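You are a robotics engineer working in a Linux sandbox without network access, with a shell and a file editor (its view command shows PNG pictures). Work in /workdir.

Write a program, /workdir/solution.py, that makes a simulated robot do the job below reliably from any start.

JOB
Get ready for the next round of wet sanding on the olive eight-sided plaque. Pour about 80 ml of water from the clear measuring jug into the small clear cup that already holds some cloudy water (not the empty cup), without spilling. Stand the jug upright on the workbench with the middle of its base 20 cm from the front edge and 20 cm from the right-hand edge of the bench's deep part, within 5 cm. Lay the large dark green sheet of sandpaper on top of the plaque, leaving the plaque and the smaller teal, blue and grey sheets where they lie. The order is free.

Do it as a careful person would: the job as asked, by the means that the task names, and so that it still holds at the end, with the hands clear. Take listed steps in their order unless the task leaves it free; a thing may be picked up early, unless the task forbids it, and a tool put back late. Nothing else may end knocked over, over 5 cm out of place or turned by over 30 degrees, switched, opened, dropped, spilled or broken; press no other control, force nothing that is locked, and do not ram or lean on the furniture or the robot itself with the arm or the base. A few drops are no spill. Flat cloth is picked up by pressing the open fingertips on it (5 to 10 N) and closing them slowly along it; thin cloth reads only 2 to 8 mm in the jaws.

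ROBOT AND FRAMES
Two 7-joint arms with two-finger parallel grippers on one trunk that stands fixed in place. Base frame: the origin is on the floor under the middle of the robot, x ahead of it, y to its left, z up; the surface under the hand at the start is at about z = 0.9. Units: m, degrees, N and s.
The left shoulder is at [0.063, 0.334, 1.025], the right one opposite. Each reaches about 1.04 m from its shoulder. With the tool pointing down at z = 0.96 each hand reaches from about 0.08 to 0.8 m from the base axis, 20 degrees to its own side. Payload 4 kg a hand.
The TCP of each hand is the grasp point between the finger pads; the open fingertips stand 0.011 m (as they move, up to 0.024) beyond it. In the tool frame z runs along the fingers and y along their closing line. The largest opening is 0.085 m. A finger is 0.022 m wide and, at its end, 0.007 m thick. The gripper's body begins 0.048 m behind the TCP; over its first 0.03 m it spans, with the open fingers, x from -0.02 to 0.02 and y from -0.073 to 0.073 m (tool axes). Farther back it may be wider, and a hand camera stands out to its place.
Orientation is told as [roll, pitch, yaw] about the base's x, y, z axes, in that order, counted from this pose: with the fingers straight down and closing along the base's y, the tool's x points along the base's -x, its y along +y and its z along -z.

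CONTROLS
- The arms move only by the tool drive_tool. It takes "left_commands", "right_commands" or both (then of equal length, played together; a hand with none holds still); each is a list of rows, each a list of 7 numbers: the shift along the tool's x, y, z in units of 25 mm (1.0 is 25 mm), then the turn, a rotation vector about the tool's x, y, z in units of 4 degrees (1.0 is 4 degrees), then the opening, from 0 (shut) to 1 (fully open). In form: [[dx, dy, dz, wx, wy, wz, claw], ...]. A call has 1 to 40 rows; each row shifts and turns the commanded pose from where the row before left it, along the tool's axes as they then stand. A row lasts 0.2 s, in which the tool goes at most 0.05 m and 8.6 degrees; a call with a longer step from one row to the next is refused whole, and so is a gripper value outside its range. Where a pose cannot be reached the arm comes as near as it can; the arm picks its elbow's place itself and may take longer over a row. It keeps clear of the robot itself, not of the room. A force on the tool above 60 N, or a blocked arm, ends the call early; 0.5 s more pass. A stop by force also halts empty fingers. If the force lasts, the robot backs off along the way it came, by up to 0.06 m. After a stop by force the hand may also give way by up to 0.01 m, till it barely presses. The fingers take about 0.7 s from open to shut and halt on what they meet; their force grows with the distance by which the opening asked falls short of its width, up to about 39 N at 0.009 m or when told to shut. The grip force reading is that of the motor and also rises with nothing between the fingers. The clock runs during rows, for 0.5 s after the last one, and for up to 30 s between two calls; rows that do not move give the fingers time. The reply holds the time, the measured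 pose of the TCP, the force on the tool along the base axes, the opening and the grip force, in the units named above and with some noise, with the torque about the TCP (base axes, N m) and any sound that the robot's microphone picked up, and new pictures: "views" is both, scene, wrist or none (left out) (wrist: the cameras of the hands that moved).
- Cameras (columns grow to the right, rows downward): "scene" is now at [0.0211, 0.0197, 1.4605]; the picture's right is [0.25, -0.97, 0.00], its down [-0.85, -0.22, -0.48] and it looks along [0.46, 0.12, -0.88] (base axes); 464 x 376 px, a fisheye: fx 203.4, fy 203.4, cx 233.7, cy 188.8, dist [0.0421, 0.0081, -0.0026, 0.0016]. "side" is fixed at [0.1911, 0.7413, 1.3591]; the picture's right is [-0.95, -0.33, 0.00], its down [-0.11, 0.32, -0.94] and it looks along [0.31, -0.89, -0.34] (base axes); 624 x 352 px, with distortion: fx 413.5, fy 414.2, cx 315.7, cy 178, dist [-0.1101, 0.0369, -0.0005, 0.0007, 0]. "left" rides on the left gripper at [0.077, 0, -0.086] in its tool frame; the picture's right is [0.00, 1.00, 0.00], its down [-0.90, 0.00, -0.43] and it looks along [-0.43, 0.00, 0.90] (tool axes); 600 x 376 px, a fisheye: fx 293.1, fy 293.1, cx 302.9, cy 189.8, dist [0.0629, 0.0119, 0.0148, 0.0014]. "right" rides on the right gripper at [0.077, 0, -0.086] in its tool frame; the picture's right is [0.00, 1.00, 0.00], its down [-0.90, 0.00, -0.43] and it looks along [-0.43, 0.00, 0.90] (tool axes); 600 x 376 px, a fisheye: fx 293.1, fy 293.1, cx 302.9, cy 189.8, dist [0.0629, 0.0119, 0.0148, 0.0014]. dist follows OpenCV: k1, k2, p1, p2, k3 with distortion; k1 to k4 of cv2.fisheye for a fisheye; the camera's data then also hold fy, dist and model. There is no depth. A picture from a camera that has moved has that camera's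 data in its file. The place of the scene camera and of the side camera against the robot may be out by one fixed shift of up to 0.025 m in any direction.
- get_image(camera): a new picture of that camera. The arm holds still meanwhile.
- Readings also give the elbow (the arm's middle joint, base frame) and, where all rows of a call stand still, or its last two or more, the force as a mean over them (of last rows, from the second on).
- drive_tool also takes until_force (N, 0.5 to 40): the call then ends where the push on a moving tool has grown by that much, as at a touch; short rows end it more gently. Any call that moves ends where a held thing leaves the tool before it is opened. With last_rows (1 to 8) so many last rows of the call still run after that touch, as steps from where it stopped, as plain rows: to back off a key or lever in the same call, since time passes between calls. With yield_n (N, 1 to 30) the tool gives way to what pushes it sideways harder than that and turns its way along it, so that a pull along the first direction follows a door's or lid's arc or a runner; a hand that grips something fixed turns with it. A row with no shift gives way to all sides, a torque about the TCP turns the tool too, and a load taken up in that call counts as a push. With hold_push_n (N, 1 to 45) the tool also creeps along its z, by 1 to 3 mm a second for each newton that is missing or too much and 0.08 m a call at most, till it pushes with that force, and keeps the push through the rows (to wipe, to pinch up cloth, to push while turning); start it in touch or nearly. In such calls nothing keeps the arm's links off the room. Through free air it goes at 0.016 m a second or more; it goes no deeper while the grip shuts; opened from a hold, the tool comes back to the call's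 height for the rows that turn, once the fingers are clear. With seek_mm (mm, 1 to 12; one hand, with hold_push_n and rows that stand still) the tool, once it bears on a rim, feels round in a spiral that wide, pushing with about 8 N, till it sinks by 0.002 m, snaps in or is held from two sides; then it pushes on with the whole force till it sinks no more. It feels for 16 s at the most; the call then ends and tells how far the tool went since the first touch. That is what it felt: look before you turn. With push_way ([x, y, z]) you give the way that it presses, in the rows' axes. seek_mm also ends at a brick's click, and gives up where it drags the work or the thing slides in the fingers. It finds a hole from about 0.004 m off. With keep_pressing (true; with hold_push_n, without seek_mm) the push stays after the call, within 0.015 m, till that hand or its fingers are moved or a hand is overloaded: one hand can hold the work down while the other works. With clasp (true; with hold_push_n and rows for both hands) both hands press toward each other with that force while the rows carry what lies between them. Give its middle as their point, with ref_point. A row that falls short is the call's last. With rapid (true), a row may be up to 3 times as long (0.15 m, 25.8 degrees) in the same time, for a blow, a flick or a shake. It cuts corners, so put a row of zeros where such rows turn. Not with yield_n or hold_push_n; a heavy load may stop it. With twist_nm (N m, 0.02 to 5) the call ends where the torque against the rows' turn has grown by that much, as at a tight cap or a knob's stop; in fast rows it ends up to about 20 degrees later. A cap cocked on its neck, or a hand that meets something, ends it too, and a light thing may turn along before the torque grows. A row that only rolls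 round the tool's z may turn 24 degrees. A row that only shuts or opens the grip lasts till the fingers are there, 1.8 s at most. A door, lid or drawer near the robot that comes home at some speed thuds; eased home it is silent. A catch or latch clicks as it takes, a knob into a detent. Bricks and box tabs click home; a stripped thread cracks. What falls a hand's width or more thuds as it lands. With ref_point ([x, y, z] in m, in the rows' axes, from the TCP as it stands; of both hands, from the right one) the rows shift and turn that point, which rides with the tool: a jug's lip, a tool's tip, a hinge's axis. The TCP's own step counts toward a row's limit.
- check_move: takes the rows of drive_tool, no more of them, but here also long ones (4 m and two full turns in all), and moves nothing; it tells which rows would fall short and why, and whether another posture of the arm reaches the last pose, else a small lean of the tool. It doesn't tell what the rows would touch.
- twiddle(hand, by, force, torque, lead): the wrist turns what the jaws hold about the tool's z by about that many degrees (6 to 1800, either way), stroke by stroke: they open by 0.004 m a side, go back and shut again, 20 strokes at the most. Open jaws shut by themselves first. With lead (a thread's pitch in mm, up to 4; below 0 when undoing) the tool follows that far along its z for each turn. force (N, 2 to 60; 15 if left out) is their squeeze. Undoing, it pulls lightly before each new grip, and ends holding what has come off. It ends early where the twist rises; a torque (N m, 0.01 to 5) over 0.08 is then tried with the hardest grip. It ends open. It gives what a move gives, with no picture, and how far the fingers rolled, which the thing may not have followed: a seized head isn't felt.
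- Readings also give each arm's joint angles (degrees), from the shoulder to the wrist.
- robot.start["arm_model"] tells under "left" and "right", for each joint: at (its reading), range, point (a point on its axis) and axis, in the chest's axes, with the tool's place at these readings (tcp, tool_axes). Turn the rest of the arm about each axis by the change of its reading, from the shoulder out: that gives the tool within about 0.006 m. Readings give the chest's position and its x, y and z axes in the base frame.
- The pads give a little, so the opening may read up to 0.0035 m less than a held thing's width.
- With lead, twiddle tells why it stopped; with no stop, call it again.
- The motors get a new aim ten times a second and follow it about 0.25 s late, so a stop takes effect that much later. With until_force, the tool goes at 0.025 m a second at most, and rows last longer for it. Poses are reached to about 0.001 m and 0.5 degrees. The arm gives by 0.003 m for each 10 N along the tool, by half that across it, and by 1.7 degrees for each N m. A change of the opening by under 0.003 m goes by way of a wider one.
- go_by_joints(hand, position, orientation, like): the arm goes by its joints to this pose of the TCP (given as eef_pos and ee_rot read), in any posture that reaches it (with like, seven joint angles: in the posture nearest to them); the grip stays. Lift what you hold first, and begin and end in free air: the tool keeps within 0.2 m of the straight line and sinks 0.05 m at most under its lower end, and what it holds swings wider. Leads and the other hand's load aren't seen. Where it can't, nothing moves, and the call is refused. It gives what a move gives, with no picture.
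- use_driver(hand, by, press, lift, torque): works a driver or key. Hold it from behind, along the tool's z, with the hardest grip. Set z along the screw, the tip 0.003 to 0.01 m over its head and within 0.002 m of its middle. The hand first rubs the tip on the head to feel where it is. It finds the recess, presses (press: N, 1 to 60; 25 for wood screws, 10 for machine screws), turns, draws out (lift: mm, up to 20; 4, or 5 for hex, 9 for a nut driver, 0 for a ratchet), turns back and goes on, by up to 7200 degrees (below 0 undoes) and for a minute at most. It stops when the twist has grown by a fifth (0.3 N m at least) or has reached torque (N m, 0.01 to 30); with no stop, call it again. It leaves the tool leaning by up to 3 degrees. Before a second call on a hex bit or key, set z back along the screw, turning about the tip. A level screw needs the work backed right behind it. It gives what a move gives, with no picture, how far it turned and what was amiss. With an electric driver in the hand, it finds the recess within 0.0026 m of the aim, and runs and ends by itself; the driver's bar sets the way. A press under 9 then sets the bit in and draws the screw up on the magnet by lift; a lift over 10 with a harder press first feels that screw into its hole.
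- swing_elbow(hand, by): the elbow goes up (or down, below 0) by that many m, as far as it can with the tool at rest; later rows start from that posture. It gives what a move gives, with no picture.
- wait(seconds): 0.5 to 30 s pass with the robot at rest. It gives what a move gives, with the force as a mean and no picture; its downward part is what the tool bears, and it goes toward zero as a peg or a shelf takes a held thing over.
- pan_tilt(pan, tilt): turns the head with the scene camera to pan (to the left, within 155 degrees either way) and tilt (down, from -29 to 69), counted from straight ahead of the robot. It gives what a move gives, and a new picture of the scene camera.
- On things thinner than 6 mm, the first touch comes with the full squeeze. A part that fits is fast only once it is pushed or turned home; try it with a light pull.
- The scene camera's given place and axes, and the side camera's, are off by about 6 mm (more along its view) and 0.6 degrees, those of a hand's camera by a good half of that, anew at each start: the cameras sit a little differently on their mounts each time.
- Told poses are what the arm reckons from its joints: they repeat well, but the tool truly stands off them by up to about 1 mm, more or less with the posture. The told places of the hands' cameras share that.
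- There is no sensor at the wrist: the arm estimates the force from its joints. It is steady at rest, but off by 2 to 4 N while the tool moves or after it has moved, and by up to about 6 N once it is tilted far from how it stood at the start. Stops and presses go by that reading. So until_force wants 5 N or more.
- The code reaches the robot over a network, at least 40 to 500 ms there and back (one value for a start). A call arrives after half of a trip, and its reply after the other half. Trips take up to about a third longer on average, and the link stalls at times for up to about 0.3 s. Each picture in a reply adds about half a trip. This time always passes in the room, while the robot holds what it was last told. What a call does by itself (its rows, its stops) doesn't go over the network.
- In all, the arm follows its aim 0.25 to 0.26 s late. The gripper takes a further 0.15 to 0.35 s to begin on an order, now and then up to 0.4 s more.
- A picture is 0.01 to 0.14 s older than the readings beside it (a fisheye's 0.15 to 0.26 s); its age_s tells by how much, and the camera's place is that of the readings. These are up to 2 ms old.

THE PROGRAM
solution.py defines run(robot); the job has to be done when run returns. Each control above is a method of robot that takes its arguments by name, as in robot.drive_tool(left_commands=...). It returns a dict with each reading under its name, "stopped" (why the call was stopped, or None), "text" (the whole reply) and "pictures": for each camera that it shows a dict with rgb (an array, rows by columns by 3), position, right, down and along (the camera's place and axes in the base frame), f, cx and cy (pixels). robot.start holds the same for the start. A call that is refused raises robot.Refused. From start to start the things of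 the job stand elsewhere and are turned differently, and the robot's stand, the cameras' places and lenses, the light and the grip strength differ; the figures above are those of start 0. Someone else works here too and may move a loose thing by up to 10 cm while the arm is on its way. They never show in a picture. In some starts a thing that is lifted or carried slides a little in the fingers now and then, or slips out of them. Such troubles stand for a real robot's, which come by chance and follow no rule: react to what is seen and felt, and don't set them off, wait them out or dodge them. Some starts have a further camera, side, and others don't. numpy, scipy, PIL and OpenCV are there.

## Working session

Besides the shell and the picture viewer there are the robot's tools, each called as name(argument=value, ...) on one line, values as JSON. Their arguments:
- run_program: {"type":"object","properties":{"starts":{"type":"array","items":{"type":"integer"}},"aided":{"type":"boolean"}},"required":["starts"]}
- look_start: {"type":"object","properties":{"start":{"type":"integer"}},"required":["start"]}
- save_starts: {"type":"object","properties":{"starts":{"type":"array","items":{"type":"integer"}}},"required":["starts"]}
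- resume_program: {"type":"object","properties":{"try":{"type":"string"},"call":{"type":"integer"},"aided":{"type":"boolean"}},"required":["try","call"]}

Start 0 reads:
time_s: 0.0
left_eef_pos: [0.3646, 0.0931, 1.1822]
left_ee_rot: [0.0, 0.0, 0.0]
left_force: [0.0, 0.0, 0.0]
left_wrist_torque: [0.0, 0.0, 0.0]
left_width: 0.085
left_grip_force: 0.1
left_joint angles: [34.6, 10.5, -4.1, 69.8, 0.8, 99.7, 141.5]
left_elbow: [0.1261, 0.2912, 1.4388]
right_eef_pos: [0.3408, -0.1599, 1.2114]
right_ee_rot: [-0.1, 0.0, 0.0]
right_force: [0.0, 0.0, 0.0]
right_wrist_torque: [0.0, 0.0, 0.0]
right_width: 0.085
right_grip_force: 0.1
right_joint angles: [31.4, 3.2, 0.3, 72.9, 0.1, 104.0, 149.0]
right_elbow: [0.0829, -0.323, 1.4449]
chest position: [0.0, 0.0, 1.0249]
chest axes: [[1.0, -0.0002, 0.0], [0.0002, 1.0, 0.0], [0.0, 0.0, 1.0]]
head pan, tilt: [14.3, 61.5]
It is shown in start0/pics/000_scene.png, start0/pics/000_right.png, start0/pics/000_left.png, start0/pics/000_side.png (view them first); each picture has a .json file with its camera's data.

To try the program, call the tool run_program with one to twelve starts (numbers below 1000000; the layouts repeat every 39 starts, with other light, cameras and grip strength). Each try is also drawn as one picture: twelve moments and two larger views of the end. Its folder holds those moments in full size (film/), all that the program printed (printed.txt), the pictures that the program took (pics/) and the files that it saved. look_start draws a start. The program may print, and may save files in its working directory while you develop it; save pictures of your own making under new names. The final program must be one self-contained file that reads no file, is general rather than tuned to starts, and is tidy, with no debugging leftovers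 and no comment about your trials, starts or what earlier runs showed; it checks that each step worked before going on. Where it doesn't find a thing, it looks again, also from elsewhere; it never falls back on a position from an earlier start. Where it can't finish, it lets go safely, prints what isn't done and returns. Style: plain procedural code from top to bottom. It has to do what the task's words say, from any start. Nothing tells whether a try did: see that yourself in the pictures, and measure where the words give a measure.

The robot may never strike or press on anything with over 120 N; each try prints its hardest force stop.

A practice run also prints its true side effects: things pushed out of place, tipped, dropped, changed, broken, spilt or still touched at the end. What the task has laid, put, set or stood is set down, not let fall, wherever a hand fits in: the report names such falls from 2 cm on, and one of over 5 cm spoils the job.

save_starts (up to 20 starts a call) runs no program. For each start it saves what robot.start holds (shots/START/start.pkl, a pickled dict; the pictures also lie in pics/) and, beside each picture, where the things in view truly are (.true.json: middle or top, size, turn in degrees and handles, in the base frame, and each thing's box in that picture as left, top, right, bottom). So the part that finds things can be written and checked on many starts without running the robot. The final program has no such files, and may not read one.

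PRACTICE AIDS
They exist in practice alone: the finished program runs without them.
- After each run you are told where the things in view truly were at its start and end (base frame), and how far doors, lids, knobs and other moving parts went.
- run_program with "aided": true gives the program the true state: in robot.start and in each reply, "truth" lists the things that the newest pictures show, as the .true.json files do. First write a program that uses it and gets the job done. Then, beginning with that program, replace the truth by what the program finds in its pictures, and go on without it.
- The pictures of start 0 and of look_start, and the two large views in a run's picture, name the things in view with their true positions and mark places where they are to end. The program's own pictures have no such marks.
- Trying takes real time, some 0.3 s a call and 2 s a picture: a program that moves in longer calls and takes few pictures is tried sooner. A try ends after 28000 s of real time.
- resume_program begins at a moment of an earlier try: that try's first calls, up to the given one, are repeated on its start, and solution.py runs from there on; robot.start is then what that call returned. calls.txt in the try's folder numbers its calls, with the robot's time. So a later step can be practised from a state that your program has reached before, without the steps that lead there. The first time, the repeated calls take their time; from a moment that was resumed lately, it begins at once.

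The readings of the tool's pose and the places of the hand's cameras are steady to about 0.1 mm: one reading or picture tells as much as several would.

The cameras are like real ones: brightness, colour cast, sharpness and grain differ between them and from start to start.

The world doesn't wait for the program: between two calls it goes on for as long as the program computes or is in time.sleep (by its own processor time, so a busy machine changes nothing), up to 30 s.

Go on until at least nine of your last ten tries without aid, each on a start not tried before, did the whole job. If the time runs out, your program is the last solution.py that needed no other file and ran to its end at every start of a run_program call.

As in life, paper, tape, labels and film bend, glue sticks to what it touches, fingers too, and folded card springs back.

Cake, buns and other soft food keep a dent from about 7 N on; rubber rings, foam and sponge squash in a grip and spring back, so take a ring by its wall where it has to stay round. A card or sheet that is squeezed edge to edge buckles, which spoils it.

```bash
cd /workdir; ls -laR . | head -50; cat start0/pics/*.json; nproc; python3 -c "import cv2, scipy, numpy; print(cv2.__version__, scipy.__version__, numpy.__version__)"; pip list 2>/dev/null
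```

```text
.:
total 16
drwxr-xr-x  4 agent agent 4096 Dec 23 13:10 .
drwxr-xr-x 22 root  root  4096 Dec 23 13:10 ..
drwxr-xr-x  2 agent agent 4096 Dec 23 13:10 pics
drwxr-xr-x  3 agent agent 4096 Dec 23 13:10 start0

./pics:
total 8
drwxr-xr-x 2 agent agent 4096 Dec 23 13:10 .
drwxr-xr-x 4 agent agent 4096 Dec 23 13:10 ..

./start0:
total 12
drwxr-xr-x 3 agent agent 4096 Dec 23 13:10 .
drwxr-xr-x 4 agent agent 4096 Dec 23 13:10 ..
drwxr-xr-x 2 agent agent 4096 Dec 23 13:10 pics

./start0/pics:
total 1140
drwxr-xr-x 2 agent agent   4096 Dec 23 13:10 .
drwxr-xr-x 3 agent agent   4096 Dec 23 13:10 ..
-rw-r--r-- 1 agent agent    270 Jan  1  1970 000_left.json
-rw-r--r-- 1 agent agent 307395 Jan  1  1970 000_left.png
-rw-r--r-- 1 agent agent    273 Jan  1  1970 000_right.json
-rw-r--r-- 1 agent agent 265878 Jan  1  1970 000_right.png
-rw-r--r-- 1 agent agent    274 Jan  1  1970 000_scene.json
-rw-r--r-- 1 agent agent 251680 Jan  1  1970 000_scene.png
-rw-r--r-- 1 agent agent    276 Jan  1  1970 000_side.json
-rw-r--r-- 1 agent agent 309161 Jan  1  1970 000_side.png
{"position": [0.2882, 0.0935, 1.2686], "right": [-0.0003, 1.0, 0.0004], "down": [0.9024, 0.0001, 0.4309], "along": [0.4309, 0.0005, -0.9024], "f": 293.1, "cx": 302.9, "cy": 189.8, "fy": 293.1, "dist": [0.0629, 0.0119, 0.0148, 0.0014], "model": "fisheye", "age_s": 0.215}{"position": [0.2647, -0.1604, 1.2968], "right": [-0.0003, 1.0, -0.0007], "down": [0.9021, 0.0006, 0.4315], "along": [0.4315, -0.0005, -0.9021], "f": 293.1, "cx": 302.9, "cy": 189.8, "fy": 293.1, "dist": [0.0629, 0.0119, 0.0148, 0.0014], "model": "fisheye", "age_s": 0.235}{"position": [0.0211, 0.0197, 1.4605], "right": [0.2475, -0.9689, 0.0], "down": [-0.8516, -0.2176, -0.4769], "along": [0.4621, 0.1181, -0.8789], "f": 203.4, "cx": 233.7, "cy": 188.8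, "fy": 203.4, "dist": [0.0421, 0.0081, -0.0026, 0.0016], "model": "fisheye", "age_s": 0.158}{"position": [0.1911, 0.7413, 1.3591], "right": [-0.9457, -0.325, 0.0], "down": [-0.1095, 0.3188, -0.9415], "along": [0.306, -0.8904, -0.3371], "f": 413.5, "cx": 315.7, "cy": 178.0, "fy": 414.2, "dist": [-0.1101, 0.0369, -0.0005, 0.0007, 0], "model": "radial", "age_s": 0.026}2
4.12.0 1.16.1 2.3.5
```

View /workdir/start0/pics/000_scene.png

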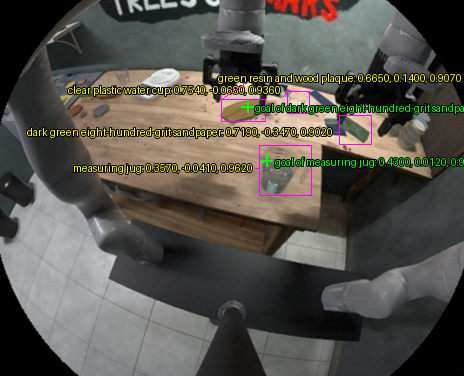

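View /workdir/start0/pics/000_right.png

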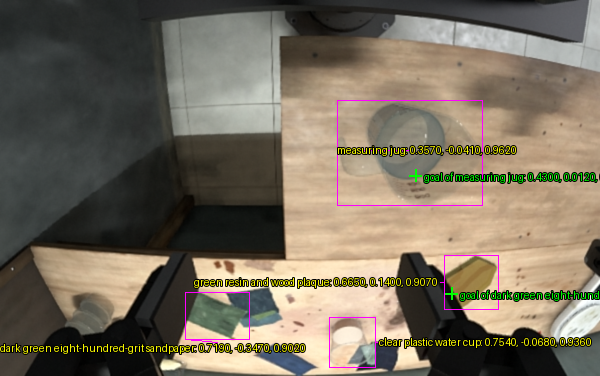

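View /workdir/start0/pics/000_left.png

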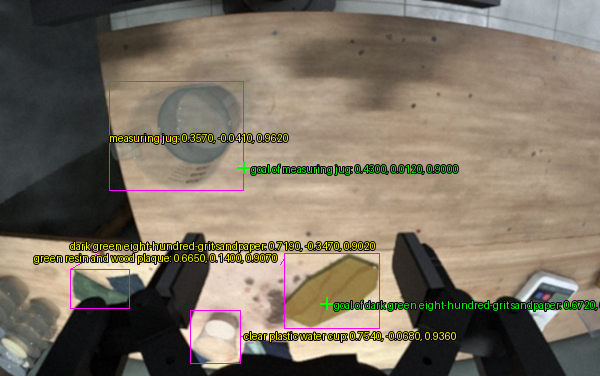

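View /workdir/start0/pics/000_side.png

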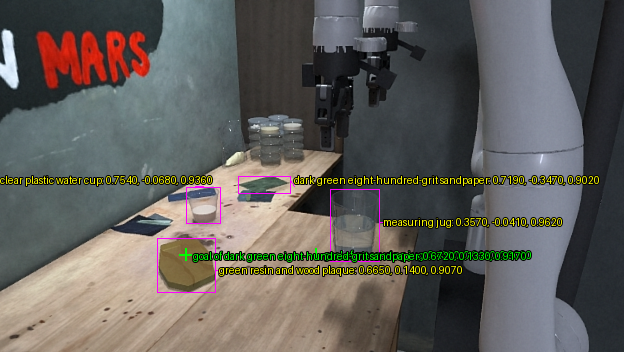

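save_starts(starts=[0,1,2,3,4,5,6,7,8,9,10,11,12,13,14,15,16,17,18,19])

```text
shots/0: start.pkl, pics/000_scene.true.json, pics/000_right.true.json, pics/000_left.true.json, pics/000_side.true.json
shots/1: start.pkl, pics/000_scene.true.json, pics/000_right.true.json, pics/000_left.true.json, pics/000_side.true.json
shots/2: start.pkl, pics/000_scene.true.json, pics/000_right.true.json, pics/000_left.true.json, pics/000_side.true.json
shots/3: start.pkl, pics/000_scene.true.json, pics/000_right.true.json, pics/000_left.true.json, pics/000_side.true.json
shots/4: start.pkl, pics/000_scene.true.json, pics/000_right.true.json, pics/000_left.true.json, pics/000_side.true.json
shots/5: start.pkl, pics/000_scene.true.json, pics/000_right.true.json, pics/000_left.true.json, pics/000_side.true.json
shots/6: start.pkl, pics/000_scene.true.json, pics/000_right.true.json, pics/000_left.true.json, pics/000_side.true.json
shots/7: start.pkl, pics/000_scene.true.json, pics/000_right.true.json, pics/000_left.true.json, pics/000_side.true.json
shots/8: start.pkl, pics/000_scene.true.json, pics/000_right.true.json, pics/000_left.true.json, pics/000_side.true.json
shots/9: start.pkl, pics/000_scene.true.json, pics/000_right.true.json, pics/000_left.true.json, pics/000_side.true.json
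shots/10: start.pkl, pics/000_scene.true.json, pics/000_right.true.json, pics/000_left.true.json, pics/000_side.true.json
shots/11: start.pkl, pics/000_scene.true.json, pics/000_right.true.json, pics/000_left.true.json, pics/000_side.true.json
shots/12: start.pkl, pics/000_scene.true.json, pics/000_right.true.json, pics/000_left.true.json, pics/000_side.true.json
shots/13: start.pkl, pics/000_scene.true.json, pics/000_right.true.json, pics/000_left.true.json, pics/000_side.true.json
shots/14: start.pkl, pics/000_scene.true.json, pics/000_right.true.json, pics/000_left.true.json, pics/000_side.true.json
shots/15: start.pkl, pics/000_scene.true.json, pics/000_right.true.json, pics/000_left.true.json, pics/000_side.true.json
shots/16: start.pkl, pics/000_scene.true.json, pics/000_right.true.json, pics/000_left.true.json, pics/000_side.true.json
shots/17: start.pkl, pics/000_scene.true.json, pics/000_right.true.json, pics/000_left.true.json, pics/000_side.true.json
shots/18: start.pkl, pics/000_scene.true.json, pics/000_right.true.json, pics/000_left.true.json, pics/000_side.true.json
shots/19: start.pkl, pics/000_scene.true.json, pics/000_right.true.json, pics/000_left.true.json, pics/000_side.true.json
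```

```bash
cd /workdir; ls shots/0 shots/0/pics; cat shots/0/pics/*scene.true.json; echo; cat shots/0/pics/*right.true.json
```

```text
shots/0:
pics
start.pkl

shots/0/pics:
000_left.json
000_left.png
000_left.true.json
000_right.json
000_right.png
000_right.true.json
000_scene.json
000_scene.png
000_scene.true.json
000_side.json
000_side.png
000_side.true.json
{"time_s": 0.0, "things": [{"name": "measuring jug", "centre": [0.357, -0.041, 0.962], "size": [0.148, 0.1, 0.125], "yaw": -82.0, "tilt": 0, "foot_top_z": [0.9, 1.025], "handles": [[0.366, -0.108, 0.969]], "box": [259, 145, 311, 195]}, {"name": "clear plastic water cup", "centre": [0.754, -0.068, 0.936], "size": [0.078, 0.078, 0.071], "yaw": -131.0, "tilt": 0, "foot_top_z": [0.9, 0.971], "box": [287, 91, 309, 113]}, {"name": "workbench", "top": [0.59, 0.462, 0.9], "size": [1.295, 0.72], "yaw": -90.0}, {"name": "dark green eight-hundred-grit sandpaper", "centre": [0.719, -0.347, 0.902], "corners": [[0.801, -0.313, 0.9], [0.703, -0.264, 0.905], [0.641, -0.375, 0.904], [0.735, -0.424, 0.9]], "top_z": 0.905, "own_corners": [[0.703, -0.264, 0.905], [0.641, -0.375, 0.904], [0.735, -0.424, 0.9], [0.801, -0.313, 0.9]], "lies_open": 1.0, "box": [339, 115, 371, 144]}, {"name": "green resin and wood plaque", "centre": [0.665, 0.14, 0.907], "size": [0.11, 0.197, 0.014], "yaw": 35.0, "tilt": 0, "foot_top_z": [0.9, 0.914], "box": [221, 99, 265, 121]}]}
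{"time_s": 0.0, "things": [{"name": "measuring jug", "centre": [0.357, -0.041, 0.962], "size": [0.148, 0.1, 0.125], "yaw": -82.0, "tilt": 0, "foot_top_z": [0.9, 1.025], "handles": [[0.366, -0.108, 0.969]], "box": [337, 100, 482, 205]}, {"name": "clear plastic water cup", "centre": [0.754, -0.068, 0.936], "size": [0.078, 0.078, 0.071], "yaw": -131.0, "tilt": 0, "foot_top_z": [0.9, 0.971], "box": [329, 317, 375, 367]}, {"name": "workbench", "top": [0.59, 0.462, 0.9], "size": [1.295, 0.72], "yaw": -90.0}, {"name": "dark green eight-hundred-grit sandpaper", "centre": [0.719, -0.347, 0.902], "corners": [[0.801, -0.313, 0.9], [0.703, -0.264, 0.905], [0.641, -0.375, 0.904], [0.735, -0.424, 0.9]], "top_z": 0.905, "own_corners": [[0.703, -0.264, 0.905], [0.641, -0.375, 0.904], [0.735, -0.424, 0.9], [0.801, -0.313, 0.9]], "lies_open": 1.0, "box": [185, 292, 249, 339]}, {"name": "green resin and wood plaque", "centre": [0.665, 0.14, 0.907], "size": [0.11, 0.197, 0.014], "yaw": 35.0, "tilt": 0, "foot_top_z": [0.9, 0.914], "box": [444, 255, 498, 309]}]}
```

save_starts(starts=[20,21,22,23,24,25,26,27,28,29,30,31,32,33,34,35,36,37,38])

```text
shots/20: start.pkl, pics/000_scene.true.json, pics/000_right.true.json, pics/000_left.true.json, pics/000_side.true.json
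shots/21: start.pkl, pics/000_scene.true.json, pics/000_right.true.json, pics/000_left.true.json, pics/000_side.true.json
shots/22: start.pkl, pics/000_scene.true.json, pics/000_right.true.json, pics/000_left.true.json, pics/000_side.true.json
shots/23: start.pkl, pics/000_scene.true.json, pics/000_right.true.json, pics/000_left.true.json, pics/000_side.true.json
shots/24: start.pkl, pics/000_scene.true.json, pics/000_right.true.json, pics/000_left.true.json, pics/000_side.true.json
shots/25: start.pkl, pics/000_scene.true.json, pics/000_right.true.json, pics/000_left.true.json, pics/000_side.true.json
shots/26: start.pkl, pics/000_scene.true.json, pics/000_right.true.json, pics/000_left.true.json, pics/000_side.true.json
shots/27: start.pkl, pics/000_scene.true.json, pics/000_right.true.json, pics/000_left.true.json, pics/000_side.true.json
shots/28: start.pkl, pics/000_scene.true.json, pics/000_right.true.json, pics/000_left.true.json, pics/000_side.true.json
shots/29: start.pkl, pics/000_scene.true.json, pics/000_right.true.json, pics/000_left.true.json, pics/000_side.true.json
shots/30: start.pkl, pics/000_scene.true.json, pics/000_right.true.json, pics/000_left.true.json, pics/000_side.true.json
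shots/31: start.pkl, pics/000_scene.true.json, pics/000_right.true.json, pics/000_left.true.json, pics/000_side.true.json
shots/32: start.pkl, pics/000_scene.true.json, pics/000_right.true.json, pics/000_left.true.json, pics/000_side.true.json
shots/33: start.pkl, pics/000_scene.true.json, pics/000_right.true.json, pics/000_left.true.json, pics/000_side.true.json
shots/34: start.pkl, pics/000_scene.true.json, pics/000_right.true.json, pics/000_left.true.json, pics/000_side.true.json
shots/35: start.pkl, pics/000_scene.true.json, pics/000_right.true.json, pics/000_left.true.json, pics/000_side.true.json
shots/36: start.pkl, pics/000_scene.true.json, pics/000_right.true.json, pics/000_left.true.json, pics/000_side.true.json
shots/37: start.pkl, pics/000_scene.true.json, pics/000_right.true.json, pics/000_left.true.json, pics/000_side.true.json
shots/38: start.pkl, pics/000_scene.true.json, pics/000_right.true.json, pics/000_left.true.json, pics/000_side.true.json
```

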